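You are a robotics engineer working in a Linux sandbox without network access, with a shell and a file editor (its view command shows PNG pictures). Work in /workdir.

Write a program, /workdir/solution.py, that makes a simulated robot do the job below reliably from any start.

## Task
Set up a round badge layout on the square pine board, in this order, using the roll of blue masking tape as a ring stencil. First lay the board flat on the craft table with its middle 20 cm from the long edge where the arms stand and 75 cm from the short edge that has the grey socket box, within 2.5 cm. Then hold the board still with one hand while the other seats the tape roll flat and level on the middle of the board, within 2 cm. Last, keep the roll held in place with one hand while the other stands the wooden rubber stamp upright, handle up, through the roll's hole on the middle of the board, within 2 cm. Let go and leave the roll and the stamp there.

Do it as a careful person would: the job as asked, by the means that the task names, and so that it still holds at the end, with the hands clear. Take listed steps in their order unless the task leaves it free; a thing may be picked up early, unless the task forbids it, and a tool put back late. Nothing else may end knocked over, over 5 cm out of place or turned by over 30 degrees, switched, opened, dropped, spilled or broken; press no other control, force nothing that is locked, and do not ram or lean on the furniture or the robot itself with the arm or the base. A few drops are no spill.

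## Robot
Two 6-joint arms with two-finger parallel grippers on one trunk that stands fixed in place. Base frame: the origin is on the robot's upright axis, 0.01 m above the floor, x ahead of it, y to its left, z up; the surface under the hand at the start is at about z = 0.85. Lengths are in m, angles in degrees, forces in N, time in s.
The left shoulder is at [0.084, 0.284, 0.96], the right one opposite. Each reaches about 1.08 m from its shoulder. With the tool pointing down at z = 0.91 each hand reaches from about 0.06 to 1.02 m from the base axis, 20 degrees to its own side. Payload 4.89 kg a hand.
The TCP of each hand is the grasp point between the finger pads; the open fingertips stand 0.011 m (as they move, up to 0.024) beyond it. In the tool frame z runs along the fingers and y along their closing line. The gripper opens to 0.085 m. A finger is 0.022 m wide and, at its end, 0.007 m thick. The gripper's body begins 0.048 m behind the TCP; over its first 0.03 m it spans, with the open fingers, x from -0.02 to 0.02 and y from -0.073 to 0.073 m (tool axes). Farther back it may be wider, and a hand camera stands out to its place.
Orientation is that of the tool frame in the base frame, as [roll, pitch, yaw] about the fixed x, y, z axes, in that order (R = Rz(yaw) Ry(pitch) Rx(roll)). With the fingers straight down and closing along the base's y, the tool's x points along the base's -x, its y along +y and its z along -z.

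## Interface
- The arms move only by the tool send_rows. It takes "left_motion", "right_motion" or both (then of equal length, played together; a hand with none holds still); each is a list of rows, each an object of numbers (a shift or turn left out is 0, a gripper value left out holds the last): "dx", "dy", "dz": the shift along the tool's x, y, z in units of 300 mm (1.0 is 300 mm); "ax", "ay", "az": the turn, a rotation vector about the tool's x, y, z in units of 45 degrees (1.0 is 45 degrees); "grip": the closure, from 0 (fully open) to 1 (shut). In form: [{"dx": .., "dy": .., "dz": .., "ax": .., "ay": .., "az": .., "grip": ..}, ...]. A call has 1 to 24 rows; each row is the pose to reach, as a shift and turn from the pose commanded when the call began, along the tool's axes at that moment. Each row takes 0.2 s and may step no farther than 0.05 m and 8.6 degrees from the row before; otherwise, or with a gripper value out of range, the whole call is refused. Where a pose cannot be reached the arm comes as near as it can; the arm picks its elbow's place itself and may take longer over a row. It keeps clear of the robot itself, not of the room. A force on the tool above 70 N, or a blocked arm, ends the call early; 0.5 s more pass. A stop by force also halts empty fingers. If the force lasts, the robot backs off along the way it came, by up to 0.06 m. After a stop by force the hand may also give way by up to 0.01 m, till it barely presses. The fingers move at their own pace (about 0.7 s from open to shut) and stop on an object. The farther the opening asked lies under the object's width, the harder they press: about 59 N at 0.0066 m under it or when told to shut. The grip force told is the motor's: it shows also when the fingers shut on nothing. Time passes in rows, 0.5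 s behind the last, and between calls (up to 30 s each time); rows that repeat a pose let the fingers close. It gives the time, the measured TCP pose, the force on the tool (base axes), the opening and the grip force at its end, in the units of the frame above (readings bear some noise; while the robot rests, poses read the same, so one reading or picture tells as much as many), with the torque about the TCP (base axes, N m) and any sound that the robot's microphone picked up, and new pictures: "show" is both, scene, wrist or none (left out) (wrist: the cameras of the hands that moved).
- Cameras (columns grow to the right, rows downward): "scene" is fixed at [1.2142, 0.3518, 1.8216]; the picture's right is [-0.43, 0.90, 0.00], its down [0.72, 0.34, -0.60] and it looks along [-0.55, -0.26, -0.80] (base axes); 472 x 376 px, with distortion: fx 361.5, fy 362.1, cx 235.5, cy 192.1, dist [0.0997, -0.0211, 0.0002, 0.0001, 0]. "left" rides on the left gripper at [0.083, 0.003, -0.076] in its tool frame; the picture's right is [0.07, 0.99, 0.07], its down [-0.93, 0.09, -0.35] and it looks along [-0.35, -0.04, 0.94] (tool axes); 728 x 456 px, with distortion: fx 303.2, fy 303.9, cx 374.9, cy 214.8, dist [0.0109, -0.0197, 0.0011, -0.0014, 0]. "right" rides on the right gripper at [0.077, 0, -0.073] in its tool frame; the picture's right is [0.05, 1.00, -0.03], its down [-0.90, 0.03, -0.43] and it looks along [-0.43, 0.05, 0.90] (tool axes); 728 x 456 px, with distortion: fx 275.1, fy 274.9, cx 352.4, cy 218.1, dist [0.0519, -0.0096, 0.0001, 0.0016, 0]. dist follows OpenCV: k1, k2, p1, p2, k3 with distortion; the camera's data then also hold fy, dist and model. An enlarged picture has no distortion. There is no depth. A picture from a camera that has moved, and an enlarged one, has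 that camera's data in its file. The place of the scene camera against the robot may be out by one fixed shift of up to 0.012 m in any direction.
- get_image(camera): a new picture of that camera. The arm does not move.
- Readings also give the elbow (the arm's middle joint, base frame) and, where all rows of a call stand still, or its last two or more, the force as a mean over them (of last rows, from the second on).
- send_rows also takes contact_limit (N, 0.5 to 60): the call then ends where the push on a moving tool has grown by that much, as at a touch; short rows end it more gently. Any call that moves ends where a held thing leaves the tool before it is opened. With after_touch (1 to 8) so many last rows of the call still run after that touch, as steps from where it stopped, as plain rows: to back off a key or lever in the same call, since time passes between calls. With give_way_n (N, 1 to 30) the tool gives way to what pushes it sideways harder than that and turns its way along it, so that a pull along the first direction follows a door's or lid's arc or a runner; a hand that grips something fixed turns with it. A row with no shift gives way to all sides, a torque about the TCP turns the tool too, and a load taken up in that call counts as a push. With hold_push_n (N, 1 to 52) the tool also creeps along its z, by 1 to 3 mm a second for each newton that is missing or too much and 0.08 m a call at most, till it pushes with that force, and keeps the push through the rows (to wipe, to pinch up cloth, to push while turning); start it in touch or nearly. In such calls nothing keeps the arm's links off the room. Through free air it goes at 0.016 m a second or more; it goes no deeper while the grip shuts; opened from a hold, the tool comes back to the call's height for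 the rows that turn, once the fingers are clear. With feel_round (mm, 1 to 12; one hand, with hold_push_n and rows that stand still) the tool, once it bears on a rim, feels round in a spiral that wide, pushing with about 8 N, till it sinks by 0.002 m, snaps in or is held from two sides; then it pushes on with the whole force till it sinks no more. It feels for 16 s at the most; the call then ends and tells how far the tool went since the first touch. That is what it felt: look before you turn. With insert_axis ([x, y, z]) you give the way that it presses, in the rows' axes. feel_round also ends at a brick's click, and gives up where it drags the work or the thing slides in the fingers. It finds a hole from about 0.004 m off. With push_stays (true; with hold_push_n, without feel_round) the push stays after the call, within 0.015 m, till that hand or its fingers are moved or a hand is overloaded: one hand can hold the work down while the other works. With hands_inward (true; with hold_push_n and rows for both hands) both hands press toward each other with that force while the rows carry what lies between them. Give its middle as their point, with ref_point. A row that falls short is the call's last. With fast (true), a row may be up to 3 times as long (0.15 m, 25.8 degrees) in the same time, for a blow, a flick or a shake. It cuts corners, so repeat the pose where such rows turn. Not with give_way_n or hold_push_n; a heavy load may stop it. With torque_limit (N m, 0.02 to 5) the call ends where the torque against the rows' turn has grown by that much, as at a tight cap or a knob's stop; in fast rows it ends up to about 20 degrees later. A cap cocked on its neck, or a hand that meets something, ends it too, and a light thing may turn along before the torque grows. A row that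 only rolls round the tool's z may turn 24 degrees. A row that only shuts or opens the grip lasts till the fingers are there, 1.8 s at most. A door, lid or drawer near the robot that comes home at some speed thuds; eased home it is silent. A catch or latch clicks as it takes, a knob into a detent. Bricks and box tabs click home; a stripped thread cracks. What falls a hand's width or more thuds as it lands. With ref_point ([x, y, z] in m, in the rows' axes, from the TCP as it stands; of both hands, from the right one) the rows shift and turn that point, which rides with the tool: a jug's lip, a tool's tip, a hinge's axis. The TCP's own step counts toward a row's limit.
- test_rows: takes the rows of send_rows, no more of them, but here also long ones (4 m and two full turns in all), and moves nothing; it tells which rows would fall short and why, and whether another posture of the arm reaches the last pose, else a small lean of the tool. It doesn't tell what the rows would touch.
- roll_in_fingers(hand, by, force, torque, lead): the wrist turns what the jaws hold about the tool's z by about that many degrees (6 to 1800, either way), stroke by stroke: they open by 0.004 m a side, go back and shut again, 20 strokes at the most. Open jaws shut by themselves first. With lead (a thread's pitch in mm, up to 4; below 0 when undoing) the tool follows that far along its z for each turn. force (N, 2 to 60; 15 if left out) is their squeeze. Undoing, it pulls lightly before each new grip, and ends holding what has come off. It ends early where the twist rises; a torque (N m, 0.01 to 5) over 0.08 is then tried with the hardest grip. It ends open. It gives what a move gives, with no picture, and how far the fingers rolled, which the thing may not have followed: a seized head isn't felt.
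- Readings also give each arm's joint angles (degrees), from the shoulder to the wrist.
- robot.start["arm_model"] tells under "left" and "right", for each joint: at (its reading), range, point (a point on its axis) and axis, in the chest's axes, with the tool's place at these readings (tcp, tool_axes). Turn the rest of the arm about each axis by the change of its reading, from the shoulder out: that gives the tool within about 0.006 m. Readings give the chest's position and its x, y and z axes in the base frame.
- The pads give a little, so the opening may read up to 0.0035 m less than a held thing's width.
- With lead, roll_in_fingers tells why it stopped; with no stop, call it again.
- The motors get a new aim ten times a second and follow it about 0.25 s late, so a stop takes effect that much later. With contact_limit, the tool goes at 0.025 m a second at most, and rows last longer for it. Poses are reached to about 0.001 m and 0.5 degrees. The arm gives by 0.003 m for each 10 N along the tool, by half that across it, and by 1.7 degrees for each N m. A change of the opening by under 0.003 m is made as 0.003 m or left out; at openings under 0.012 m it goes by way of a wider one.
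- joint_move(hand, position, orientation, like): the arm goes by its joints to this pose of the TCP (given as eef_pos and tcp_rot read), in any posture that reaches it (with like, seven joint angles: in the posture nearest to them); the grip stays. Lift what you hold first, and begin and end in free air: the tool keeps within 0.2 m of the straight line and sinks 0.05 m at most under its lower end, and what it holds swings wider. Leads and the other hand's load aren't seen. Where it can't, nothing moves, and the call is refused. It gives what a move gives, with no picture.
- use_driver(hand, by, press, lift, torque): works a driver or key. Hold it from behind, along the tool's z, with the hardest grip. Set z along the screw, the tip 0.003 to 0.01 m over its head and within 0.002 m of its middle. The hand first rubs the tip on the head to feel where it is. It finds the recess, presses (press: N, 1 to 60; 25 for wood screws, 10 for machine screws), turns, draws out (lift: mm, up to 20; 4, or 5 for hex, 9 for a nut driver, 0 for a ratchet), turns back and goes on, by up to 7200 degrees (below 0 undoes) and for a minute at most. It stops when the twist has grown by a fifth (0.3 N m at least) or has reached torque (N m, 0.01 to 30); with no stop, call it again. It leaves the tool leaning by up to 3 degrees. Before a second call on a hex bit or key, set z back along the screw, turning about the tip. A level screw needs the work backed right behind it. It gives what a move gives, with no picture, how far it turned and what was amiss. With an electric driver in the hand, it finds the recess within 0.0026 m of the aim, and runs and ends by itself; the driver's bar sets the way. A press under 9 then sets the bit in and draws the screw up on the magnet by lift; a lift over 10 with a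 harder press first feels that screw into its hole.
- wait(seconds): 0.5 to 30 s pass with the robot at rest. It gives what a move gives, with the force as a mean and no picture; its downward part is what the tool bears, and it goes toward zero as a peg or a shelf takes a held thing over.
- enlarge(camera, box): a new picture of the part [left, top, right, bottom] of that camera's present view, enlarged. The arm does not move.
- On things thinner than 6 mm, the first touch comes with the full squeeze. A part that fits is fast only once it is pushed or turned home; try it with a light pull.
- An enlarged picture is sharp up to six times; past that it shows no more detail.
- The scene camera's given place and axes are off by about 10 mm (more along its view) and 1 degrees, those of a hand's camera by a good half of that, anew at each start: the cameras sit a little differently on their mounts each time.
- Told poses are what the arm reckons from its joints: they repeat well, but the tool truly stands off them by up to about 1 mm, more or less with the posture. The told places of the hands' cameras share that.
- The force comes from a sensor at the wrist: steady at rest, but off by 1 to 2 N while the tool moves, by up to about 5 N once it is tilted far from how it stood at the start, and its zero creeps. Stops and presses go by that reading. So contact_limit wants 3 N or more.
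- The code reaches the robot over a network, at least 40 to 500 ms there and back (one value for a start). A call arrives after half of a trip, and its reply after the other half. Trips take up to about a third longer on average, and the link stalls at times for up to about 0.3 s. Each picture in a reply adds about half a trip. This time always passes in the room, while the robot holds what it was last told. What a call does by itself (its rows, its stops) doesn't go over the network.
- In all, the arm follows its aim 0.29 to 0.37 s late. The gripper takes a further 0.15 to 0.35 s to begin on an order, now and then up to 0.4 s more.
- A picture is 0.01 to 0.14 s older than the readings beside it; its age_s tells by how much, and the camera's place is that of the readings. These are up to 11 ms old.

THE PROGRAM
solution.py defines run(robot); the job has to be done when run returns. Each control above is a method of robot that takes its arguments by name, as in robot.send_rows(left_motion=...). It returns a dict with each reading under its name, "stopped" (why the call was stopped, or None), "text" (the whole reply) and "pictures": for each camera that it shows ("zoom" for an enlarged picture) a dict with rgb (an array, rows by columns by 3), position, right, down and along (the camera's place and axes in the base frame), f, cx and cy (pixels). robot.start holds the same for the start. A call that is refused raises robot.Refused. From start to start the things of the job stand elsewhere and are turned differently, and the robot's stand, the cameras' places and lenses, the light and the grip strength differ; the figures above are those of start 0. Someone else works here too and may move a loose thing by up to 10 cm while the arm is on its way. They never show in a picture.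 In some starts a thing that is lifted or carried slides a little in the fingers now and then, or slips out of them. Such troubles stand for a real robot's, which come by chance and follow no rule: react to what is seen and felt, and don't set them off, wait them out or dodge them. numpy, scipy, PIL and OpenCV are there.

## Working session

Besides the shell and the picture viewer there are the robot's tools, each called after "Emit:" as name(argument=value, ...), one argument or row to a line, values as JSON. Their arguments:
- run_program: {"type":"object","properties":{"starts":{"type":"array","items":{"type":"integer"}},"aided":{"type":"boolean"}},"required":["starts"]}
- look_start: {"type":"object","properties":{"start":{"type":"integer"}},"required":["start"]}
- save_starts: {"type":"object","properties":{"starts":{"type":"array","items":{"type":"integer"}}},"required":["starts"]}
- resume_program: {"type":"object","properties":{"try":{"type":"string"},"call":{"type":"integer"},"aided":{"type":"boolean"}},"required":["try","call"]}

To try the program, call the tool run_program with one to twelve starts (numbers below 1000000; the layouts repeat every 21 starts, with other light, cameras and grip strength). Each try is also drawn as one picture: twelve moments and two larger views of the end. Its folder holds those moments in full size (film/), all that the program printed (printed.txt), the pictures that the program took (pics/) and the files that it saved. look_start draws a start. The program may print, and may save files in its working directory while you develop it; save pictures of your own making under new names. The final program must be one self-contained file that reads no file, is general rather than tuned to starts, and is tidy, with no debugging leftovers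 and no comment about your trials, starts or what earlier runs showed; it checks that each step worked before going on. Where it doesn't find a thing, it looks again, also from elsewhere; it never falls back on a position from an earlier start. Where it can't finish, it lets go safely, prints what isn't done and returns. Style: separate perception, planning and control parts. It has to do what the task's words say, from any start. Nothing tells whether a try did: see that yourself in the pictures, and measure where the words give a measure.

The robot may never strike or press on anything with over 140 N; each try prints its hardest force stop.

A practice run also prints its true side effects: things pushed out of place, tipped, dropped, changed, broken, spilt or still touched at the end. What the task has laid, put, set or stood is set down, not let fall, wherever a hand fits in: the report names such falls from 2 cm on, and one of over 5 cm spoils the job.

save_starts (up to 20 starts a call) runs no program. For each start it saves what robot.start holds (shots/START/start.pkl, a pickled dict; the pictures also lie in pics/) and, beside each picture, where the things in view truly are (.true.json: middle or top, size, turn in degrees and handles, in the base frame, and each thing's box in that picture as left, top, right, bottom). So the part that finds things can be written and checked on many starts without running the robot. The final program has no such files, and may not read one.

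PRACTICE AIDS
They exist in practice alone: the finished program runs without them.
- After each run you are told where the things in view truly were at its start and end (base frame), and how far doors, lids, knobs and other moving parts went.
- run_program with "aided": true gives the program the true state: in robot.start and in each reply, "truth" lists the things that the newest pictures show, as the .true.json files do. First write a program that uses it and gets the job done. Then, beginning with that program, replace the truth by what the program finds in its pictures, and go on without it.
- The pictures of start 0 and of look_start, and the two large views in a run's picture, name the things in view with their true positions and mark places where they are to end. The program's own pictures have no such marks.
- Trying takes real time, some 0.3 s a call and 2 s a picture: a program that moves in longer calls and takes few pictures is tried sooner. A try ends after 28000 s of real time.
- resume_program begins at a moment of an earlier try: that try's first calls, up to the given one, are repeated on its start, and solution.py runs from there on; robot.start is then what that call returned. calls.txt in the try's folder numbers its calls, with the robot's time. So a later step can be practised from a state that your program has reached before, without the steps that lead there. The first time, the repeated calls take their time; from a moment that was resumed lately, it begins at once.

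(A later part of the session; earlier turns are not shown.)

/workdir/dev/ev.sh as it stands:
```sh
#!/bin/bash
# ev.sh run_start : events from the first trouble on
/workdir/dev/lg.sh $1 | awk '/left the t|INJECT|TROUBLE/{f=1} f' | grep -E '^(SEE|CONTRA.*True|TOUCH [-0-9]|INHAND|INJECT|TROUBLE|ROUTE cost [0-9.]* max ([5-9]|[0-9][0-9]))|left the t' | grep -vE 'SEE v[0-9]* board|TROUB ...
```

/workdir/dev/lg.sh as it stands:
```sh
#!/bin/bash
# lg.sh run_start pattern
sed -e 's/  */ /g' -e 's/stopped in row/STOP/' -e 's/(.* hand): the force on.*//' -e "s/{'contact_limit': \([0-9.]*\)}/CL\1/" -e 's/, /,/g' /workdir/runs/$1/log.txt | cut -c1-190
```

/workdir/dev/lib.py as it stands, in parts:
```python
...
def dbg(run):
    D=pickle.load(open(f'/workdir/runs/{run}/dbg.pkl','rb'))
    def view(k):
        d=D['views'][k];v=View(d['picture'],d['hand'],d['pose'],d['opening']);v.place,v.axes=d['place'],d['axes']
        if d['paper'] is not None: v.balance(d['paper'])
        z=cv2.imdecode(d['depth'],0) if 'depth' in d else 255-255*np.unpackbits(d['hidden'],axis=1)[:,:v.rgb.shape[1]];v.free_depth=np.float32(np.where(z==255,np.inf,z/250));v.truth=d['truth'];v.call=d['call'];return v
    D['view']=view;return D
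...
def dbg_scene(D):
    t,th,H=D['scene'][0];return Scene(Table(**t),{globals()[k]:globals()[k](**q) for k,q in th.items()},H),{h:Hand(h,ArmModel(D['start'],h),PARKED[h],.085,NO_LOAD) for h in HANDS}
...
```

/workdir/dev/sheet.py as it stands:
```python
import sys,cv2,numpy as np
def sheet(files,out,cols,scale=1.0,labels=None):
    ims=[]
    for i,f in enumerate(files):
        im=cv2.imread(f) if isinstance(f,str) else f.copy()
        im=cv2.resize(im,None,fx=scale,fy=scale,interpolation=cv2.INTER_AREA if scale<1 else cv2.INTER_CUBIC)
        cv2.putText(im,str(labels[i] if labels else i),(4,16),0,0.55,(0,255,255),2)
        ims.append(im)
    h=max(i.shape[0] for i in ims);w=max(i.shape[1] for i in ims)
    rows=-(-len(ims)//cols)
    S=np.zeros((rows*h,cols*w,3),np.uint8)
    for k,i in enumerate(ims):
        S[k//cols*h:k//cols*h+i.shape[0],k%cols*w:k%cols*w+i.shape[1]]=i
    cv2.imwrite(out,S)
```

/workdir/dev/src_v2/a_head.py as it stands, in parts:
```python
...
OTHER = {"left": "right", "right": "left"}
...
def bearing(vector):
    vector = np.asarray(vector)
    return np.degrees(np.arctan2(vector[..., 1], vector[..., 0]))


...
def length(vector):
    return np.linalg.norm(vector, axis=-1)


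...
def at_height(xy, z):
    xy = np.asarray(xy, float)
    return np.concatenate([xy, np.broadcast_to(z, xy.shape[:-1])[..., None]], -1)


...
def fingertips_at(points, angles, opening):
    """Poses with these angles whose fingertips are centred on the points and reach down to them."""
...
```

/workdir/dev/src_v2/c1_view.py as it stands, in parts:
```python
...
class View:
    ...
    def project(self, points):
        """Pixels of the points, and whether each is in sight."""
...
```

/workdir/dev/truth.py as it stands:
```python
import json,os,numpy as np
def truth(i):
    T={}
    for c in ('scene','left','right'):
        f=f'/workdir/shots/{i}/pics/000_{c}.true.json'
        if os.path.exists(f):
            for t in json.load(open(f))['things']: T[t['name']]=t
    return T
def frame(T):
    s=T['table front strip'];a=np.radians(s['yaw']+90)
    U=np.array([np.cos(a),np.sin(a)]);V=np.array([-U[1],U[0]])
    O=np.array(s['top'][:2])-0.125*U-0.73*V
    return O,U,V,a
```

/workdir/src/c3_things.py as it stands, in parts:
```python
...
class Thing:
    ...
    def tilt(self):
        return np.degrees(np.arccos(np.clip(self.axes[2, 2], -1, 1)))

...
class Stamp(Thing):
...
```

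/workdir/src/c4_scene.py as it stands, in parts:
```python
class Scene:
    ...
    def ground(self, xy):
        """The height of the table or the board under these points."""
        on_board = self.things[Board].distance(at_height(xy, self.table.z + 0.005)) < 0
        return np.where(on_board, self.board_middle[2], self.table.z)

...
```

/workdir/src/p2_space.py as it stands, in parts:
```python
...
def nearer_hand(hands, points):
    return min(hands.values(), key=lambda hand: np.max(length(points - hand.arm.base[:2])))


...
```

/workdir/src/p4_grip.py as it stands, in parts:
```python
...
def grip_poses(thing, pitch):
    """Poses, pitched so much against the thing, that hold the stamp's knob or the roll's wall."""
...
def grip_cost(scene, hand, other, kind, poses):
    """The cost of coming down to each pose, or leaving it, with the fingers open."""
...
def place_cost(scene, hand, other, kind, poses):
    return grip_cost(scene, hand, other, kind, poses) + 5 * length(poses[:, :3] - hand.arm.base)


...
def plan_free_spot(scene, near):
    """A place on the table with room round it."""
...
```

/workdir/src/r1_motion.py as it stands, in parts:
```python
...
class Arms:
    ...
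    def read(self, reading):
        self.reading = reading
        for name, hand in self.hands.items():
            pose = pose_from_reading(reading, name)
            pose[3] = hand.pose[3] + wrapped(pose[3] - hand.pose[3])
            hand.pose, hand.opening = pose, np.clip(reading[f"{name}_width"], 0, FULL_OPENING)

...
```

Emit:
run_program(
  starts=[100,105,107,108,109,110,111,112],
  aided=true,
)

```text
start 100: the program ran to its end; ended at 2111 s after 352 calls; force stops 0; side effects: stamp tipped; stamp on the floor; picture: runs/019_start100/film.png
truly, at the start (base frame, m): square pine plaque middle [0.636, 0.289, 0.863], turned 4.0 degrees; table front strip top [0.672, 0.043, 0.857], turned -92.0 degrees; masking tape middle [0.771, -0.279, 0.87], turned 13.0 degrees; rubber stamp middle [0.612, -0.203, 0.896], turned -92.0 degrees; lid middle [0.913, 0.358, 0.963], turned 119.0 degrees; tea tin middle [0.913, 0.358, 0.913], turned 119.0 degrees; wide flat glue brush middle [0.943, 0.149, 0.863], turned 85.0 degrees
truly, at the end (base frame, m): square pine plaque middle [0.753, 0.062, 0.863], turned 35.0 degrees; table front strip top [0.672, 0.043, 0.857], turned -92.0 degrees; masking tape middle [0.746, 0.06, 0.882], turned 16.0 degrees; rubber stamp middle [0.279, 0.58, 0.013], turned -80.0 degrees
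truly, parts that move: heat tool switch slides from 0 (shut) to 9 (open) mm: 0 at the start, 0 to 0 on the way, 0 at the end
Setback: injected.
Setback: injected.
Setback: the stamp has turned in the fingers.
Setback: the stamp was not found again.
Setback: the stamp was not found again.
Setback: the stamp was not found again.
Setback: the stamp was not found again.
Setback: the stamp was not found again.
Setback: the stamp was not found again.
Setback: the stamp was not found again.
Setback: the stamp was not found again.
Setback: the stamp was not found again.
Setback: the stamp was not found again.
Setback: the stamp was not found again.
Not done: placing the stamp, because there were too many setbacks.

start 105: the program ran to its end; ended at 519 s after 230 calls; force stops 0; side effects: stamp tipped; stamp was dropped, not set down; rubber stamp was let fall 7 cm into its place; picture: runs/019_start105/film.png
truly, at the start (base frame, m): square pine plaque middle [0.699, 0.506, 0.856], turned -178.0 degrees; table front strip top [0.682, 0.07, 0.85], turned -85.0 degrees; masking tape middle [0.627, -0.156, 0.863], turned 164.0 degrees; rubber stamp middle [0.79, -0.175, 0.889], turned -97.0 degrees; wide flat glue brush middle [0.886, 0.19, 0.856], turned 62.0 degrees; short speckled paper offcut middle [0.906, 0.597, 0.85], its own corners [[0.956, 0.574, 0.85], [0.873, 0.62, 0.85], [0.855, 0.618, 0.85], [0.951, 0.564, 0.85]], 100% lying open; sanding sponge middle [1.003, 0.554, 0.863]
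truly, at the end (base frame, m): square pine plaque middle [0.746, 0.093, 0.856], turned -173.0 degrees; table front strip top [0.682, 0.07, 0.85], turned -85.0 degrees; masking tape middle [0.746, 0.094, 0.875], turned -163.0 degrees; rubber stamp middle [0.757, -0.016, 0.871], turned 5.0 degrees
Setback: injected.
Setback: stopped in row 24 (left hand): the held thing left the tool; the commanded pose is now the measured one.
Setback: injected.
Setback: there is no room to grip the stamp.
Setback: there is no room to grip the stamp.
Setback: there is no room to grip the stamp.
Setback: there is no room to grip the stamp.
Setback: there is no room to grip the stamp.
Setback: there is no room to grip the stamp.
Setback: there is no room to grip the stamp.
Setback: there is no room to grip the stamp.
Setback: there is no room to grip the stamp.
Setback: there is no room to grip the stamp.
Setback: there is no room to grip the stamp.
Not done: placing the stamp, because there were too many setbacks.

start 107: the program ran to its end; ended at 746 s after 258 calls; force stops 0; side effects: none; picture: runs/019_start107/film.png
truly, at the start (base frame, m): square pine plaque middle [0.726, 0.272, 0.873], turned 102.0 degrees; table front strip top [0.731, 0.052, 0.867], turned -89.0 degrees; masking tape middle [0.71, -0.248, 0.88], turned -101.0 degrees; rubber stamp middle [0.754, -0.443, 0.906], turned -70.0 degrees; dark blue felt squeegee middle [0.944, -0.215, 0.87], turned -126.0 degrees
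truly, at the end (base frame, m): square pine plaque middle [0.806, 0.07, 0.873], turned 99.0 degrees; table front strip top [0.731, 0.052, 0.867], turned -89.0 degrees; masking tape middle [0.804, 0.069, 0.892], turned -123.0 degrees; rubber stamp middle [0.804, 0.068, 0.918], turned 140.0 degrees; glue bottle nozzle cap middle [0.914, 0.461, 1.07], turned -49.0 degrees
truly, parts that move: heat tool switch slides from 0 (shut) to 9 (open) mm: 0 at the start, 0 to 0 on the way, 0 at the end
Setback: injected.
Setback: injected.
Setback: stopped in row 13 (right hand): the held thing left the tool; the commanded pose is now the measured one.
Setback: stopped in row 24 (right hand): the held thing left the tool; the commanded pose is now the measured one.
Setback: there is no room to grip the stamp.
Done: the board is on its mark, with the tape roll and the stamp on its middle.

start 108: the program ran to its end; ended at 571 s after 227 calls; force stops 0; side effects: stamp tipped; stamp was dropped, not set down; rubber stamp was let fall 6 cm into its place; picture: runs/019_start108/film.png
truly, at the start (base frame, m): square pine plaque middle [0.667, 0.289, 0.871], turned 7.0 degrees; table front strip top [0.675, 0.055, 0.865], turned -92.0 degrees; masking tape middle [0.75, -0.138, 0.877], turned 19.0 degrees; rubber stamp middle [0.735, -0.31, 0.904], turned -75.0 degrees; stain bottle nozzle cap middle [0.609, -0.43, 1.041], turned 68.0 degrees; brown stain squeeze bottle middle [0.612, -0.432, 0.945], turned 68.0 degrees; dark blue felt squeegee middle [0.936, -0.25, 0.867], turned -74.0 degrees; wide flat glue brush middle [0.868, 0.205, 0.871], turned 22.0 degrees; lid middle [0.72, 0.585, 0.978], turned 123.0 degrees; round paint brush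 middle [0.951, -0.15, 0.872], turned -17.0 degrees
truly, at the end (base frame, m): square pine plaque middle [0.748, 0.063, 0.871], turned -10.0 degrees; table front strip top [0.675, 0.055, 0.865], turned -92.0 degrees; masking tape middle [0.745, 0.064, 0.889], turned 5.0 degrees; rubber stamp middle [0.743, -0.13, 0.887], turned 80.0 degrees; stain bottle nozzle cap middle [0.609, -0.43, 1.041], turned 68.0 degrees; brown stain squeeze bottle middle [0.612, -0.432, 0.945], turned 68.0 degrees; lid middle [0.72, 0.585, 0.978], turned 123.0 degrees; tea tin middle [0.72, 0.585, 0.925], turned 123.0 degrees
truly, parts that move: heat tool switch slides from 0 (shut) to 9 (open) mm: 0 at the start, 0 to 0 on the way, 0 at the end
Setback: injected.
Setback: injected.
Setback: there is no room to grip the stamp.
Setback: there is no room to grip the stamp.
Setback: there is no room to grip the stamp.
Setback: there is no room to grip the stamp.
Setback: there is no room to grip the stamp.
Setback: there is no room to grip the stamp.
Setback: there is no room to grip the stamp.
Setback: there is no room to grip the stamp.
Setback: there is no room to grip the stamp.
Setback: there is no room to grip the stamp.
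Setback: there is no room to grip the stamp.
Setback: there is no room to grip the stamp.
Not done: placing the stamp, because there were too many setbacks.

start 109: the program ran to its end; ended at 702 s after 210 calls; force stops 0; side effects: none; picture: runs/019_start109/film.png
truly, at the start (base frame, m): square pine plaque middle [0.805, 0.446, 0.861], turned 71.0 degrees; table front strip top [0.705, 0.103, 0.855], turned -85.0 degrees; masking tape middle [0.785, -0.261, 0.867], turned -98.0 degrees; rubber stamp middle [0.676, -0.414, 0.894], turned -97.0 degrees; lid middle [0.613, 0.59, 0.958], turned -130.0 degrees; mug middle [0.678, -0.092, 0.906], turned -137.0 degrees; tea tin middle [0.613, 0.59, 0.909], turned -130.0 degrees; wood stain tin middle [0.668, 0.756, 0.914], turned -45.0 degrees
truly, at the end (base frame, m): square pine plaque middle [0.777, 0.126, 0.861], turned 93.0 degrees; table front strip top [0.705, 0.103, 0.855], turned -85.0 degrees; masking tape middle [0.778, 0.123, 0.879], turned -79.0 degrees; rubber stamp middle [0.776, 0.122, 0.906], turned -41.0 degrees; lid middle [0.613, 0.59, 0.958], turned -130.0 degrees; tea tin middle [0.613, 0.59, 0.909], turned -130.0 degrees; wood stain tin middle [0.668, 0.756, 0.914], turned -45.0 degrees
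Setback: injected.
Setback: injected.
Setback: the stamp was not found again.
Setback: the stamp has turned in the fingers.
Done: the board is on its mark, with the tape roll and the stamp on its middle.

start 110: the program ran to its end; ended at 2162 s after 341 calls; force stops 0; side effects: stamp tipped; picture: runs/019_start110/film.png
truly, at the start (base frame, m): square pine plaque middle [0.716, 0.112, 0.875], turned -118.0 degrees; table front strip top [0.745, 0.016, 0.869], turned -95.0 degrees; masking tape middle [0.71, -0.225, 0.881], turned -121.0 degrees; rubber stamp middle [0.802, -0.544, 0.908], turned -78.0 degrees
truly, at the end (base frame, m): square pine plaque middle [0.825, 0.032, 0.875], turned -127.0 degrees; table front strip top [0.745, 0.016, 0.869], turned -95.0 degrees; masking tape middle [0.826, 0.031, 0.893], turned -123.0 degrees; rubber stamp middle [0.857, 0.045, 0.913], turned -65.0 degrees
truly, parts that move: heat tool switch slides from 0 (shut) to 9 (open) mm: 0 at the start, 0 to 0 on the way, 0 at the end
Setback: injected.
Setback: injected.
Setback: the stamp was not found again.
Setback: the stamp was not found again.
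Setback: the stamp was not found again.
Setback: the stamp was not found again.
Setback: the stamp was not found again.
Setback: the stamp was not found again.
Setback: the stamp was not found again.
Setback: the stamp was not found again.
Setback: the stamp was not found again.
Setback: the stamp was not found again.
Setback: the stamp was not found again.
Setback: the stamp was not found again.
Not done: placing the stamp, because there were too many setbacks.

start 111: the program ran to its end; ended at 521 s after 199 calls; force stops 0; side effects: none; picture: runs/019_start111/film.png
truly, at the start (base frame, m): square pine plaque middle [0.727, 0.267, 0.861], turned -86.0 degrees; table front strip top [0.736, 0.07, 0.855], turned -85.0 degrees; masking tape middle [0.842, -0.15, 0.867], turned -1.0 degrees; rubber stamp middle [0.775, -0.375, 0.894], turned -86.0 degrees; glue bottle nozzle cap middle [0.918, -0.502, 1.057], turned 95.0 degrees
truly, at the end (base frame, m): square pine plaque middle [0.801, 0.092, 0.861], turned -83.0 degrees; table front strip top [0.736, 0.07, 0.855], turned -85.0 degrees; masking tape middle [0.801, 0.091, 0.879], turned 9.0 degrees; rubber stamp middle [0.802, 0.092, 0.906], turned 140.0 degrees; lid middle [0.859, 0.526, 0.962], turned 110.0 degrees; glue bottle nozzle cap middle [0.918, -0.502, 1.057], turned 95.0 degrees
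truly, parts that move: heat tool switch slides from 0 (shut) to 9 (open) mm: 0 at the start, 0 to 0 on the way, 0 at the end
Setback: stopped in row 11 (right hand): the held thing left the tool; the commanded pose is now the measured one.
Setback: stopped in row 18 (right hand): the held thing left the tool; the commanded pose is now the measured one.
Setback: stopped in row 7 (right hand): the held thing left the tool; the commanded pose is now the measured one.
Done: the board is on its mark, with the tape roll and the stamp on its middle.

start 112: the program ran to its end; ended at 574 s after 228 calls; force stops 0; side effects: stamp tipped; stamp was dropped, not set down; rubber stamp was let fall 6 cm into its place; picture: runs/019_start112/film.png
truly, at the start (base frame, m): square pine plaque middle [0.733, 0.268, 0.874], turned 89.0 degrees; table front strip top [0.725, -0.044, 0.868], turned -93.0 degrees; masking tape middle [0.802, -0.504, 0.881], turned -94.0 degrees; rubber stamp middle [0.711, -0.543, 0.907], turned -97.0 degrees; mug middle [0.677, -0.282, 0.919], turned -113.0 degrees; dark blue felt squeegee middle [0.936, -0.328, 0.871], turned -156.0 degrees; wide flat glue brush middle [0.907, 0.043, 0.874], turned 79.0 degrees
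truly, at the end (base frame, m): square pine plaque middle [0.793, -0.028, 0.874], turned 94.0 degrees; table front strip top [0.725, -0.044, 0.868], turned -93.0 degrees; masking tape middle [0.794, -0.03, 0.893], turned -101.0 degrees; rubber stamp middle [0.73, -0.188, 0.884], turned -55.0 degrees; mug middle [0.677, -0.282, 0.919], turned -113.0 degrees
truly, parts that move: heat tool switch slides from 0 (shut) to 9 (open) mm: 0 at the start, 0 to 0 on the way, 0 at the end
Setback: injected.
Setback: injected.
Setback: stopped in row 5 (right hand): the held thing left the tool; the commanded pose is now the measured one.
Setback: there is no room to grip the stamp.
Setback: there is no room to grip the stamp.
Setback: there is no room to grip the stamp.
Setback: there is no room to grip the stamp.
Setback: there is no room to grip the stamp.
Setback: there is no room to grip the stamp.
Setback: there is no room to grip the stamp.
Setback: there is no room to grip the stamp.
Setback: there is no room to grip the stamp.
Setback: there is no room to grip the stamp.
Setback: there is no room to grip the stamp.
Not done: placing the stamp, because there were too many setbacks.
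```

```bash
cd /workdir && for s in 100 105 108 110 112; do echo == $s; dev/ev.sh 019_start$s | grep -v 'SEE v[0-9]* tape' | head -18; done
```

```text
== 100
INJECT 0.122
TOUCH -1.8
INHAND v28 tape roll used True q1.00 shift [-1.9 0.1 -2.4] tilt 10.5 err [ 3.9 -1.7 -3.3] blind [ 3.8 -0.6 -0.7] truetilt 11
TOUCH 7.4
SEE v32 stamp [ 0.611 -0.203 0.858] yaw 88 s1.005 q0.97 T0 err [-1.1 0.4 1.2] 0d tilt 0
TOUCH -2.5
SEE v34 stamp [ 0.61 -0.203 0.858] yaw 88 s1.002 q0.90 T0 err [-1.6 0.3 1.1] 0d tilt 0
INJECT 0.084
SEE v38 stamp [ 0.705 -0.011 0.87 ] yaw 124 s1.051 q0.75 T0 err [105.2 -45.2 37.9] -78d tilt 89
TOUCH -2.8
SEE v40 stamp NOT FOUND
SEE v41 stamp NOT FOUND
SEE v42 stamp NOT FOUND
SEE v42 stamp [ 0.615 -0.004 0.876] yaw -158 s1.000 q0.93 T90 err [ 0.7 -1.9 2.9] 0d tilt 89
SEE v43 stamp [ 0.613 -0.001 0.872] yaw -158 s1.000 q0.94 T87 err [-1.1 0.8 1.2] -0d tilt 89
TROUBLE in set_down the stamp has turned in the fingers
 #153 t425.3 r n21 g [ 0.59 0.059 1.124 -66.4 -29.7 -2.3 ] w0.0 F[-0.5,0.1,0.6] oF8.7 STOP 10 (right hand): the held thing left th
TOUCH -2.7
== 105
INJECT 0.085
TOUCH -0.9
 #100 t242.8 l n24 g [ 0.706 0.117 1.144 59.9 -0.2 -0.1 ] w0.0 F[-0.8,-0.5,0.2] oF8.7 STOP 24 (left hand): the held thing left the
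TROUBLE in set_down STOP 24 (left hand): the held thing left the tool
TOUCH -0.8
INHAND v36 tape roll used True q1.00 shift [-0.4 0.4 -1.6] tilt 1.2 err [18.4 7.7 27.2] blind [18.5 7.2 28.8] truetilt 0 age 14
TOUCH 1.1
SEE v40 stamp [ 0.79 -0.175 0.849] yaw 84 s1.004 q0.87 T0 err [-0.2 -0.1 -0.3] 1d tilt 0 age 2
TOUCH -2.0
SEE v42 stamp [ 0.79 -0.175 0.849] yaw 83 s0.998 q0.90 T0 err [-0.4 0.1 -0.6] -0d tilt 0 age 8
INJECT 0.059
SEE v46 stamp NOT FOUND
SEE v47 stamp NOT FOUND
SEE v47 stamp [0.754 0.024 0.882] yaw 4 s1.000 q0.90 T105 err [-32.5 161.1 -17.4] -79d tilt 0 age 30
TROUBLE in take there is no room to grip the stamp
SEE v50 stamp [0.753 0.023 0.882] yaw 6 s1.000 q0.96 T105 err [-32.8 161. -17.7] -77d tilt 0 age 37
TROUBLE in take there is no room to grip the stamp
SEE v53 stamp [0.753 0.023 0.881] yaw 6 s1.000 q0.95 T105 err [-32.8 161. -17.8] -77d tilt 0 age 43
== 108
INJECT 0.148
TOUCH -3.1
INHAND v30 tape roll used True q0.97 shift [ 3.2 -1.9 2.7] tilt 1.8 err [ 3.8 -0.5 -0.5] blind [ 0.6 1.8 -3.2] truetilt 2
TOUCH -2.6
SEE v34 stamp [ 0.735 -0.31 0.866] yaw 106 s0.997 q1.00 T0 err [ 0.3 -0.4 1.4] 1d tilt 0
TOUCH -3.5
SEE v36 stamp [ 0.735 -0.311 0.866] yaw 104 s0.991 q0.87 T0 err [-0.5 -1.2 1.2] -1d tilt 0
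INJECT 0.102
SEE v40 stamp NOT FOUND
SEE v41 stamp NOT FOUND
SEE v41 stamp [ 0.749 -0.092 0.895] yaw 82 s1.000 q0.86 T104 err [ 0.1 0.4 -0.8] 2d tilt 108
TROUBLE in take there is no room to grip the stamp
SEE v44 stamp [ 0.749 -0.094 0.895] yaw 80 s1.000 q0.97 T108 err [-0.3 0. -4. ] 0d tilt 108
TROUBLE in take there is no room to grip the stamp
SEE v47 stamp [ 0.749 -0.094 0.896] yaw 80 s1.000 q0.97 T108 err [-0.2 -0.2 -3.3] 0d tilt 108
TROUBLE in take there is no room to grip the stamp
SEE v50 stamp [ 0.749 -0.093 0.897] yaw 80 s1.000 q0.99 T108 err [-0.6 0.1 -2.7] -0d tilt 108
TROUBLE in take there is no room to grip the stamp
== 110
INJECT 0.047
TOUCH -2.5
INHAND v30 tape roll used True q1.00 shift [ 0.1 -0.4 -1. ] tilt 0.4 err [0.3 0.8 0.2] blind [0.3 1.2 1.2] truetilt 0
TOUCH -0.2
SEE v34 stamp [ 0.801 -0.544 0.87 ] yaw 102 s1.006 q0.94 T0 err [-1.2 -0.1 1.7] 0d tilt 0
TOUCH -2.9
SEE v36 stamp [ 0.8 -0.544 0.87 ] yaw 102 s1.000 q1.00 T0 err [-1.8 -0.4 1.5] 0d tilt 0
INJECT 0.033
SEE v40 stamp NOT FOUND
SEE v41 stamp NOT FOUND
SEE v42 stamp NOT FOUND
SEE v43 stamp NOT FOUND
SEE v44 stamp NOT FOUND
TROUBLE in locate the stamp was not found again
SEE v47 stamp NOT FOUND
SEE v48 stamp NOT FOUND
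SEE v49 stamp NOT FOUND
SEE v50 stamp NOT FOUND
== 112
INJECT 0.142
TOUCH -2.4
INHAND v30 tape roll used True q0.89 shift [-1.7 -2.3 -1.5] tilt 2.6 err [-3.8 -1.5 -0.2] blind [-1.5 1. 1.4] truetilt 5
TOUCH -0.2
SEE v34 stamp [ 0.71 -0.543 0.869] yaw 83 s0.999 q0.95 T0 err [-0.6 0.4 1.5] -0d tilt 0
TOUCH -3.1
SEE v36 stamp [ 0.71 -0.543 0.869] yaw 83 s0.998 q0.97 T0 err [-1. -0.2 1.4] -0d tilt 0
INJECT 0.098
SEE v40 stamp NOT FOUND
SEE v41 stamp NOT FOUND
SEE v41 stamp [ 0.775 -0.141 0.876] yaw -54 s1.000 q0.96 T15 err [-0.5 -0.8 -0.1] 1d tilt 15
TOUCH -3.4
SEE v43 stamp [ 0.774 -0.143 0.877] yaw -56 s1.000 q0.91 T14 err [-1.1 -0.9 0.7] -0d tilt 14
 #152 t417.9 r n19 g [ 0.776 -0.138 0.985 9.3 -15.8 15. ] w0.0 F[1.0,1.1,-1.5] oF8.0 STOP 5 (right hand): the held thing left the 
TROUBLE in set_down STOP 5 (right hand): the held thing left the tool
SEE v47 stamp NOT FOUND
SEE v48 stamp NOT FOUND
SEE v48 stamp [ 0.763 -0.166 0.884] yaw -56 s1.000 q0.92 T92 err [ 0.7 0.2 -1.6] -1d tilt 89
```

```bash
cd /workdir && for s in 107 109 111; do echo == $s; dev/ev.sh 019_start$s | grep -v 'SEE v[0-9]* tape' | grep -v '^TOUCH' | head -34; done
```

```text
== 107
INJECT 0.08
INHAND v33 tape roll used True q1.00 shift [ 2.2 -2.1 1.8] tilt 4.3 err [ 3.6 -1. -1.8] blind [ 1. 1.9 -3.6] truetilt 5
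SEE v37 stamp [ 0.754 -0.443 0.869] yaw 110 s1.001 q0.98 T0 err [0.1 0.4 2. ] 0d tilt 0
SEE v39 stamp [ 0.753 -0.443 0.869] yaw 110 s1.000 q0.97 T0 err [-0.6 -0.3 2. ] 0d tilt 0
INJECT 0.055
SEE v43 stamp NOT FOUND
SEE v44 stamp NOT FOUND
SEE v45 stamp NOT FOUND
SEE v46 stamp NOT FOUND
SEE v46 stamp [ 0.756 -0.002 0.9 ] yaw -20 s1.000 q0.95 T104 err [0.2 0.7 2.3] -1d tilt 105
SEE v47 stamp [ 0.757 -0.004 0.903] yaw -25 s1.000 q0.82 T111 err [ 0.9 -0.2 1. ] -6d tilt 105
 #170 t487.3 r n24 g [ 0.737 -0.236 1.004 -150.6 28.4 0. ] w0.0036 F[-1.1,0.4,-0.7] oF-0.1 STOP 13 (right hand): the held thing le
TROUBLE in set_down STOP 13 (right hand): the held thing left the tool
SEE v51 stamp NOT FOUND
SEE v52 stamp NOT FOUND
SEE v52 stamp [ 0.739 -0.211 0.885] yaw -89 s1.000 q0.98 T90 err [ 2.9 -0.6 1.9] 0d tilt 89
SEE v53 stamp [ 0.737 -0.211 0.882] yaw -89 s1.000 q0.99 T88 err [ 1.5 -0.4 0.9] 0d tilt 89
 #191 t558.4 r n24 g [ 0.73 -0.226 1.018 -39.4 39.4 0.3 ] w0.0 F[-0.8,0.9,0.0] oF-0.1 STOP 24 (right hand): the held thing left th
TROUBLE in set_down STOP 24 (right hand): the held thing left the tool
SEE v57 stamp NOT FOUND
SEE v58 stamp NOT FOUND
SEE v58 stamp [ 0.757 -0.244 0.889] yaw 85 s1.000 q0.83 T96 err [-0. -0.3 1.7] 3d tilt 89
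TROUBLE in take there is no room to grip the stamp
SEE v61 stamp [ 0.755 -0.243 0.887] yaw 82 s1.000 q0.85 T88 err [-2.4 -0.2 5.2] 0d tilt 89
SEE v62 stamp [ 0.759 -0.241 0.883] yaw 82 s1.000 q0.85 T84 err [1.5 1. 3.5] -0d tilt 89
INHAND v63 stamp used False q0.85 shift [0. 0. 0.] tilt 0.2 err [-0.8 -6.2 2.4] blind [-0.8 -6.2 2.4] truetilt 5
SEE v65 stamp [ 0.74 -0.238 0.869] yaw 52 s0.999 q0.93 T0 err [-0. -0.3 2. ] 0d tilt 0
SEE v67 stamp [ 0.74 -0.239 0.869] yaw 53 s0.995 q1.00 T0 err [-0.2 -0.6 1.8] 1d tilt 0
INHAND v69 stamp used True q0.91 shift [ 0.7 0.1 -0.7] tilt 0.4 err [-0.7 -0.2 0.8] blind [-1. -0.2 1.5] truetilt 1
SEE v73 stamp [0.804 0.067 0.881] yaw 139 s1.002 q0.95 T0 err [ 0.1 -0.7 2. ] -1d tilt 0
== 109
INJECT 0.033
INHAND v28 tape roll used True q1.00 shift [-0.5 -0. -0.7] tilt 0.6 err [ 1.1 35.9 31.8] blind [ 1.5 35.9 32.4] truetilt 0 age 17
SEE v32 stamp [ 0.676 -0.415 0.857] yaw 83 s0.997 q0.95 T0 err [-0.1 -1. 1.9] 0d tilt 0 age 2
SEE v34 stamp [ 0.675 -0.414 0.857] yaw 85 s0.988 q0.81 T0 err [-1.4 -0.4 1.5] 2d tilt 0 age 9
INJECT 0.024
SEE v38 stamp NOT FOUND
SEE v39 stamp NOT FOUND
SEE v40 stamp NOT FOUND
SEE v41 stamp NOT FOUND
SEE v42 stamp NOT FOUND
TROUBLE in locate the stamp was not found again
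SEE v45 stamp NOT FOUND
SEE v46 stamp NOT FOUND
SEE v46 stamp [0.776 0.124 0.878] yaw 134 s1.000 q0.91 T57 err [-1.1 -1.7 -0.1] 0d tilt 58 age 10
SEE v47 stamp [0.776 0.125 0.876] yaw 134 s1.000 q0.86 T60 err [-0.1 -0.9 -3.4] -0d tilt 58 age 14
TROUBLE in set_down the stamp has turned in the fingers
SEE v52 stamp NOT FOUND
SEE v53 stamp NOT FOUND
SEE v53 stamp [0.808 0.159 0.894] yaw 139 s0.982 q0.88 T0 err [ 49.9 -205.7 -16.9] 4d tilt 59 age 12
SEE v55 stamp [0.809 0.161 0.894] yaw 138 s0.986 q0.97 T0 err [-0.1 -0.3 1.3] -0d tilt 0 age 8
INHAND v57 stamp used True q0.92 shift [-0.1 0.6 -0.7] tilt 0.7 err [-31.5 -39. 18.3] blind [-31.5 -39.3 19.1] truetilt 0 age 16
SEE v61 stamp [0.776 0.121 0.869] yaw 138 s0.997 q0.94 T0 err [-33.2 -39.6 -23.3] 0d tilt 0 age 28
== 111
 #66 t161.0 r n13 g [ 0.79 -0.038 0.924 148.6 0.3 0.1 ] w0.0 F[0.2,0.2,0.0] oF7.2 STOP 11 (right hand): the held thing left the to
 #86 t214.9 r n20 g [ 0.768 0.032 0.939 140.9 2.5 -1.1 ] w0.0 F[-0.7,0.1,-0.3] oF8.0 STOP 18 (right hand): the held thing left the
TROUBLE in set_down STOP 18 (right hand): the held thing left the tool
INHAND v34 tape roll used True q1.00 shift [-0. -0.7 -1.4] tilt 0.9 err [ 4.7 64. 29.8] blind [ 4.5 64.7 31.2] truetilt 0 age 11
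SEE v38 stamp [ 0.775 -0.376 0.856] yaw 94 s1.001 q0.96 T0 err [-0.3 -0.5 1. ] -0d tilt 0 age 2
SEE v40 stamp [ 0.774 -0.376 0.856] yaw 96 s0.993 q0.82 T0 err [-0.8 -0.7 0.7] 2d tilt 0 age 8
 #136 t341.9 r n24 g [ 0.778 -0.297 0.978 14.7 -9.7 0. ] w0.0 F[-0.5,0.0,0.2] oF7.7 STOP 7 (right hand): the held thing left the t
SEE v44 stamp NOT FOUND
SEE v45 stamp NOT FOUND
SEE v45 stamp [ 0.757 -0.335 0.871] yaw -102 s1.000 q0.91 T88 err [ 2.1 -0.5 2.6] -0d tilt 89 age 5
SEE v46 stamp [ 0.756 -0.335 0.87 ] yaw -102 s1.000 q0.95 T88 err [ 0.7 -1. 1.5] -0d tilt 89 age 8
INHAND v47 stamp used False q0.95 shift [0. 0. 0.] tilt 0.2 err [ 34.5 -15.1 67.7] blind [ 34.5 -15.1 67.7] truetilt 89 age 16
SEE v49 stamp [ 0.753 -0.341 0.856] yaw 119 s0.998 q0.96 T0 err [ 36.2 -14.7 24.9] 41d tilt 89 age 21
SEE v51 stamp [ 0.752 -0.341 0.856] yaw 120 s0.997 q0.95 T0 err [-0.8 -0.9 0.9] 0d tilt 0 age 8
INHAND v53 stamp used True q0.97 shift [ 1.4 0.2 -1. ] tilt 1.2 err [ 48. 431.2 54.8] blind [ 47.5 431.2 55.9] truetilt 0 age 17
SEE v57 stamp [0.802 0.092 0.868] yaw 140 s0.996 q0.84 T0 err [-0.1 0.2 0.7] 0d tilt 0 age 4
```

```bash
cd /workdir
cat > /tmp/a.py <<'E'
import sys;sys.path.insert(0,'/workdir/dev')
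from lib import *
for run,k in (('019_start105',47),('019_start108',44),('019_start112',48),('019_start107',58)):
    D=dbg(run);sc,H=dbg_scene(D)
    for m in ('Board','Roll','Stamp'): sc.things[globals()[m]]=globals()[m](**[u for u in D['updates'] if u[1]==m and u[0]<=k][-1][3])
    q=sc.things[Stamp];foot=plan_free_spot(sc,q.xy);print(run,q.foot,'handle',bearing(q.axes[:2,2]).round(),'tilt',q.tilt.round(),'free',foot,nearer_hand(H,q.xy).name)
    for h in H.values():
        o=H[OTHER[h.name]];s=h.name
        for pitch in (-90,-80,-70,-60,-50,-40,40,50,60,70,80,90):
            picks,places=grip_poses(q,pitch),grip_poses(Stamp(foot),pitch)
            jc=at_height(picks[:,:2],sc.ground(picks[:,:2])+.002);tl=np.maximum(fingertips_at(jc,picks[:,3:],.031)[:,2]-picks[:,2],0);picks[:,2]+=tl
            c=grip_cost(sc,h,o,Stamp,picks);t=c+(tl/.006)**4;i=t.argmin();s+=f' |{pitch}: {c[i]:.0f}+{(tl[i]/.006)**4:.0f} {place_cost(sc,h,o,Stamp,places).min():.0f}'
        print(s)
ims=[];lab=[]
for r,ks in (('019_start110',(40,41,42,43,44,47)),('019_start109',(38,39,40,41,42,49)),('019_start105',(46,47)),('019_start108',(40,41)),('019_start112',(47,48))):
    D=dbg(r)
    for k in ks:
        v=D['view'](k);t=v.truth['rubber stamp'];p=np.array({'105':[.757,-.016,.871],'109':[.79,.14,.9]}.get(r[-3:],t['centre']));c=v.project(p)[0];half=.08*v.focal[0]/length(p-v.place);s=300/2/half
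        M=np.array([[s,0,150-s*c[0]],[0,s,150-s*c[1]]],float);ims.append(cv2.warpAffine(v.rgb[...,::-1],M,(300,300),flags=cv2.INTER_CUBIC));lab.append(f'{r[9:]}:{k}')
    print(t)
sheet(ims,'/workdir/view/a.png',6,1,lab)
E
python /tmp/a.py
```

```text
019_start105 [0.7544 0.0237 0.8816] handle -85.0 tilt 105.0 free [ 0.7218 -0.1393  0.8495] left
left |-90: 0+1 162 |-80: 0+8 78 |-70: 0+22 29 |-60: 26+19 11 |-50: 56+24 5 |-40: 167+23 5 |40: 223+23 5 |50: 56+24 5 |60: 26+19 5 |70: 1+22 21 |80: 0+8 87 |90: 0+1 229
right |-90: 0+1 157 |-80: 0+2 70 |-70: 0+2 28 |-60: 1+1 10 |-50: 18+1 4 |-40: 48+13 4 |40: 92+20 4 |50: 47+3 4 |60: 11+1 5 |70: 1+2 5 |80: 0+2 8 |90: 0+1 35
019_start108 [ 0.7494 -0.0936  0.8953] handle -100.0 tilt 108.0 free [ 0.7324 -0.1579  0.8665] right
left |-90: 134+133 162 |-80: 168+115 78 |-70: 230+95 29 |-60: 328+76 11 |-50: 850+72 5 |-40: 226+106 5 |40: 245+106 5 |50: 127+138 5 |60: 36+141 5 |70: 5+163 21 |80: 0+113 88 |90: 41+53 230
right |-90: 0+56 162 |-80: 9+63 77 |-70: 28+62 28 |-60: 46+53 10 |-50: 60+36 4 |-40: 125+21 4 |40: 118+70 4 |50: 133+13 4 |60: 76+21 5 |70: 59+25 12 |80: 38+26 31 |90: 12+22 44
019_start112 [ 0.7628 -0.1657  0.8838] handle -145.0 tilt 92.0 free [ 0.7719 -0.4174  0.8695] right
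left |-90: 16+14 583 |-80: 34+7 281 |-70: 36+10 156 |-60: 45+11 137 |-50: 45+10 292 |-40: 47+7 685 |40: 72+7 681 |50: 50+10 278 |60: 45+11 118 |70: 35+10 153 |80: 28+7 281 |90: 16+14 583
right |-90: 16+14 157 |-80: 34+7 68 |-70: 36+10 28 |-60: 45+11 10 |-50: 45+10 4 |-40: 39+7 4 |40: 65+7 4 |50: 50+10 4 |60: 45+11 5 |70: 35+10 5 |80: 28+7 15 |90: 16+14 29
019_start107 [ 0.7574 -0.2443  0.889 ] handle -6.0 tilt 96.0 free [ 0.739 -0.24   0.869] right
left |-90: 97+71 163 |-80: 266+47 78 |-70: 1465+76 29 |-60: 4082+72 11 |-50: 7491+88 5 |-40: 11325+73 5 |40: 11325+73 5 |50: 7491+88 5 |60: 4082+72 6 |70: 1465+76 22 |80: 299+76 96 |90: 317+86 230
right |-90: 0+4 157 |-80: 0+7 73 |-70: 27+27 28 |-60: 152+104 10 |-50: 856+94 4 |-40: 1947+78 4 |40: 1948+78 4 |50: 856+94 4 |60: 152+104 4 |70: 33+56 5 |80: 17+13 8 |90: 18+8 20
{'name': 'rubber stamp', 'centre': [0.857, 0.045, 0.913], 'size': [0.062, 0.032, 0.078], 'yaw': -65.0, 'tilt': 57, 'foot_top_z': [0.879, 0.947], 'handles': [[0.873, 0.052, 0.925]], 'call': 152}
{'name': 'rubber stamp', 'centre': [0.758, 0.365, 0.949], 'size': [0.062, 0.032, 0.078], 'yaw': -45.0, 'tilt': 59, 'foot_top_z': [0.914, 0.983], 'handles': [[0.744, 0.352, 0.96]], 'call': 166}
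{'name': 'rubber stamp', 'centre': [0.79, -0.175, 0.889], 'size': [0.062, 0.032, 0.078], 'yaw': -97.0, 'tilt': 0, 'foot_top_z': [0.85, 0.928], 'handles': [[0.79, -0.175, 0.911]], 'call': 138}
{'name': 'rubber stamp', 'centre': [0.743, -0.13, 0.887], 'size': [0.062, 0.032, 0.078], 'yaw': 80.0, 'tilt': 108, 'foot_top_z': [0.845, 0.929], 'handles': [[0.739, -0.151, 0.88]], 'call': 138}
{'name': 'rubber stamp', 'centre': [0.73, -0.188, 0.884], 'size': [0.062, 0.032, 0.078], 'yaw': -55.0, 'tilt': 89, 'foot_top_z': [0.867, 0.9], 'handles': [[0.712, -0.2, 0.884]], 'call': 166}/tmp/a.py:10: UserWarning: Gimbal lock detected. Setting third angle to zero since it is not possible to uniquely determine all angles.
  picks,places=grip_poses(q,pitch),grip_poses(Stamp(foot),pitch)
```

View /workdir/view/a.png

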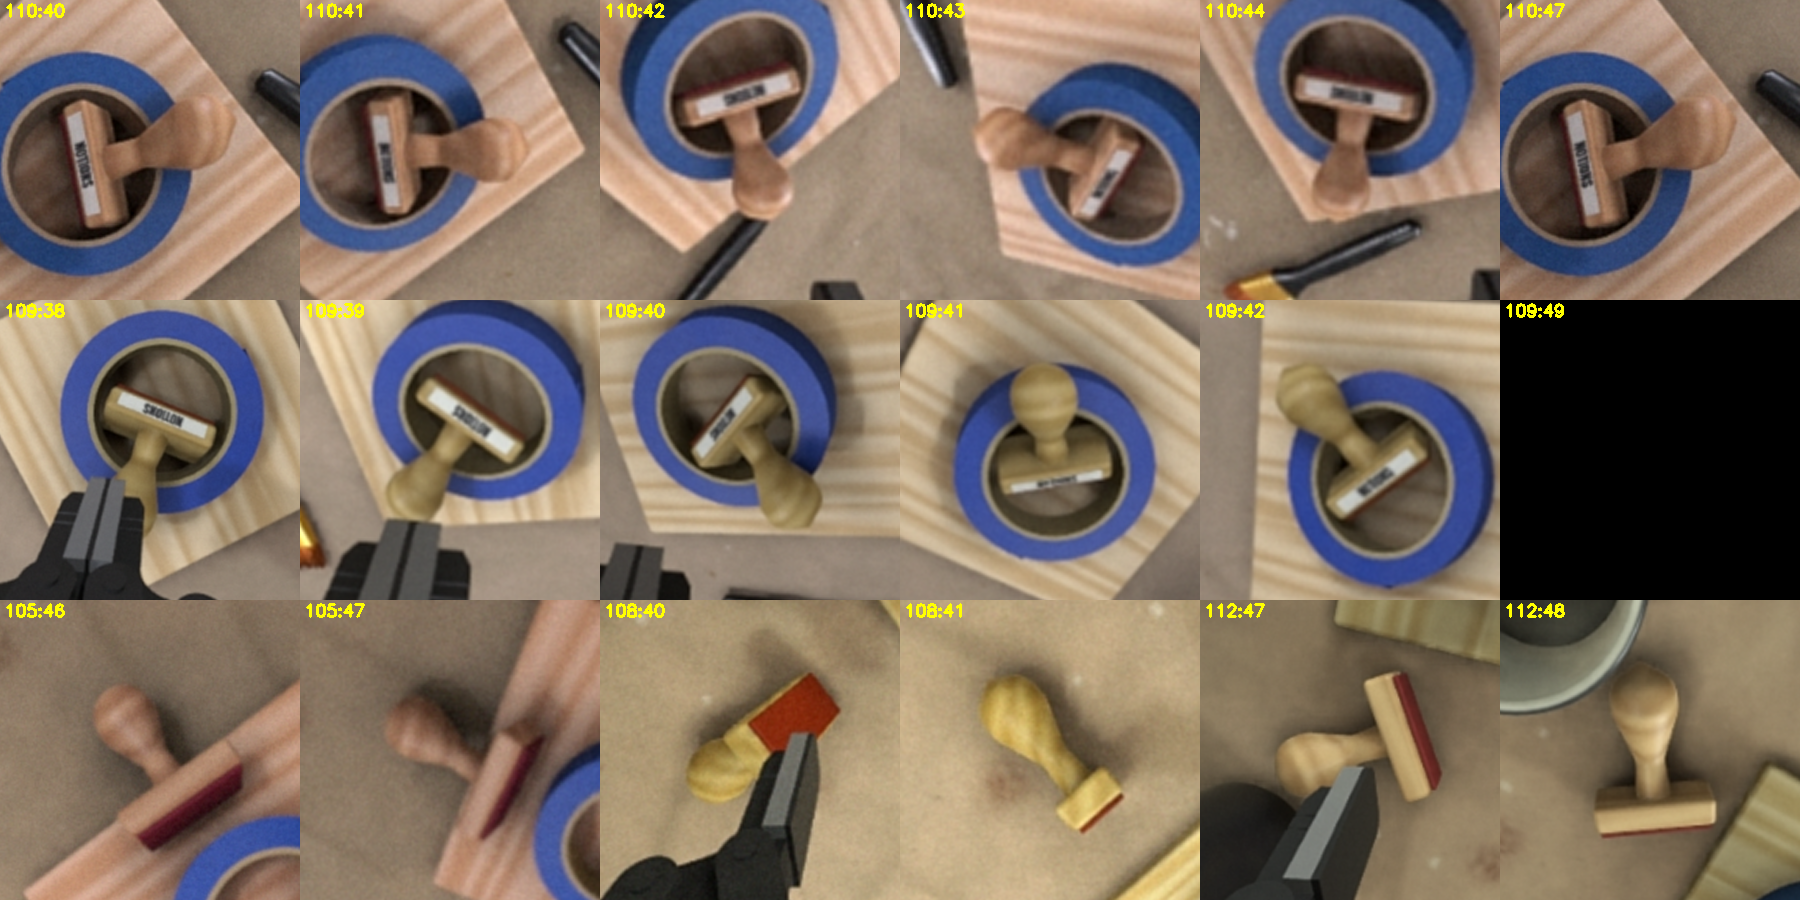

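```bash
cd /workdir && python - <<'E'
import glob,re
for f in sorted(glob.glob('runs/01[5-9]*/log.txt')):
    L=open(f).read().split('\n');z=None
    for i,l in enumerate(L):
        if l.startswith('SCENE'): z=float(re.search(r'z=(?:np.float64\()?([\d.]+)',l).group(1))
        if 'left the tool' in l and l.startswith('  #'):
            pose=[float(x) for x in re.search(r'\[([^\]]*)\] w',l).group(1).split()]
            g=[j for j in range(i) if ' g1.0' in L[j]][-1];gp=[float(x) for x in re.search(r'\[([^\]]*)\] w',L[g]).group(1).split()];w=float(re.search(r' w([\d.]+)',L[g]).group(1))
            n='stamp' if w>.025 else 'tape roll'
            b=[x for x in L[:g] if re.match(f'SEE v\\d+ {n} \\[',x)][-1:];a=[x for x in L[i:] if re.match(f'SEE v\\d+ {n} \\[',x)][:1]
            d=lambda x:(re.search(r'\[[^\]]*\]',x[0]).group(0)+' '+(re.search(r' T\d+',x[0]) or [''])[0]) if x else ''
            print(f[5:-8],n,'grip',gp[3:],'rise',round((pose[2]-gp[2])*1000),'at',pose[:2],pose[3:],'|',d(b),'->',d(a))
E
```

```text
015_start10 stamp grip [-19.9, -10.3, -0.1] rise 66 at [0.744, -0.189] [47.4, -11.7, -0.1] | [ 0.723 -0.579  0.854]  -> 
016_start10 stamp grip [-12.1, -10.2, -0.2] rise 48 at [0.732, -0.329] [9.4, -10.0, -0.6] | [ 0.722 -0.578  0.854]  -> [ 0.749 -0.373  0.868] 
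016_start14 stamp grip [10.6, -30.0, 0.3] rise 55 at [0.792, -0.247] [21.3, -30.2, 0.1] | [ 0.862 -0.442  0.859]  -> [ 0.8   -0.29   0.873] 
016_start2 stamp grip [20.9, -20.2, 0.4] rise 55 at [0.774, -0.108] [31.8, -22.1, 0.3] | [ 0.753 -0.442  0.868]  -> [ 0.755 -0.154  0.882] 
017_start100 tape roll grip [-49.9, 0.1, -0.0] rise 40 at [0.716, 0.007] [-50.4, 0.0, -0.0] | [ 0.771 -0.279  0.858]  T0 -> [ 0.754 -0.027  0.87 ]  T0
017_start101 tape roll grip [140.2, -0.2, -0.2] rise 42 at [0.777, -0.076] [139.7, -0.1, -0.3] | [ 0.681 -0.386  0.867]  T0 -> [ 0.797 -0.053  0.879]  T0
017_start101 stamp grip [12.9, -9.9, -0.1] rise 55 at [0.656, -0.331] [24.3, -10.2, -0.0] | [ 0.803 -0.519  0.867]  T0 -> [ 0.66  -0.361  0.884]  T91
017_start102 stamp grip [23.3, -33.8, 1.4] rise 77 at [0.656, -0.217] [38.4, 9.4, 0.2] | [ 0.697 -0.147  0.898]  T104 -> [ 0.652 -0.215  0.878]  T91
017_start105 stamp grip [99.1, -21.7, -10.0] rise 30 at [0.742, -0.066] [99.1, -21.7, -10.0] | [ 0.734 -0.003  0.879]  T102 -> [ 0.739 -0.001  0.878]  T100
019_start100 stamp grip [-66.7, -29.6, -2.1] rise 238 at [0.59, 0.059] [-66.4, -29.7, -2.3] | [ 0.613 -0.001  0.872]  T87 -> 
019_start105 tape roll grip [60.2, -0.2, -0.2] rise 255 at [0.706, 0.117] [59.9, -0.2, -0.1] | [0.704 0.012 0.861]  T0 -> [0.727 0.086 0.861]  T0
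019_start107 stamp grip [-109.5, 53.8, 0.1] rise 113 at [0.737, -0.236] [-150.6, 28.4, 0.0] | [ 0.757 -0.004  0.903]  T111 -> [ 0.739 -0.211  0.885]  T90
019_start107 stamp grip [2.2, -29.7, -1.4] rise 121 at [0.73, -0.226] [-39.4, 39.4, 0.3] | [ 0.737 -0.211  0.882]  T88 -> [ 0.757 -0.244  0.889]  T96
019_start111 tape roll grip [139.8, 0.2, 0.0] rise 41 at [0.79, -0.038] [148.6, 0.3, 0.1] | [ 0.843 -0.15   0.856]  T0 -> [ 0.823 -0.043  0.856]  T0
019_start111 tape roll grip [139.5, 0.1, -1.1] rise 52 at [0.768, 0.032] [140.9, 2.5, -1.1] | [ 0.822 -0.037  0.856]  T0 -> [0.795 0.028 0.868]  T0
019_start111 stamp grip [4.0, -9.9, -0.1] rise 54 at [0.778, -0.297] [14.7, -9.7, 0.0] | [ 0.774 -0.376  0.856]  T0 -> [ 0.757 -0.335  0.871]  T88
019_start112 stamp grip [-7.6, -7.2, 15.2] rise 42 at [0.776, -0.138] [9.3, -15.8, 15.0] | [ 0.774 -0.143  0.877]  T14 -> [ 0.763 -0.166  0.884]  T92
```

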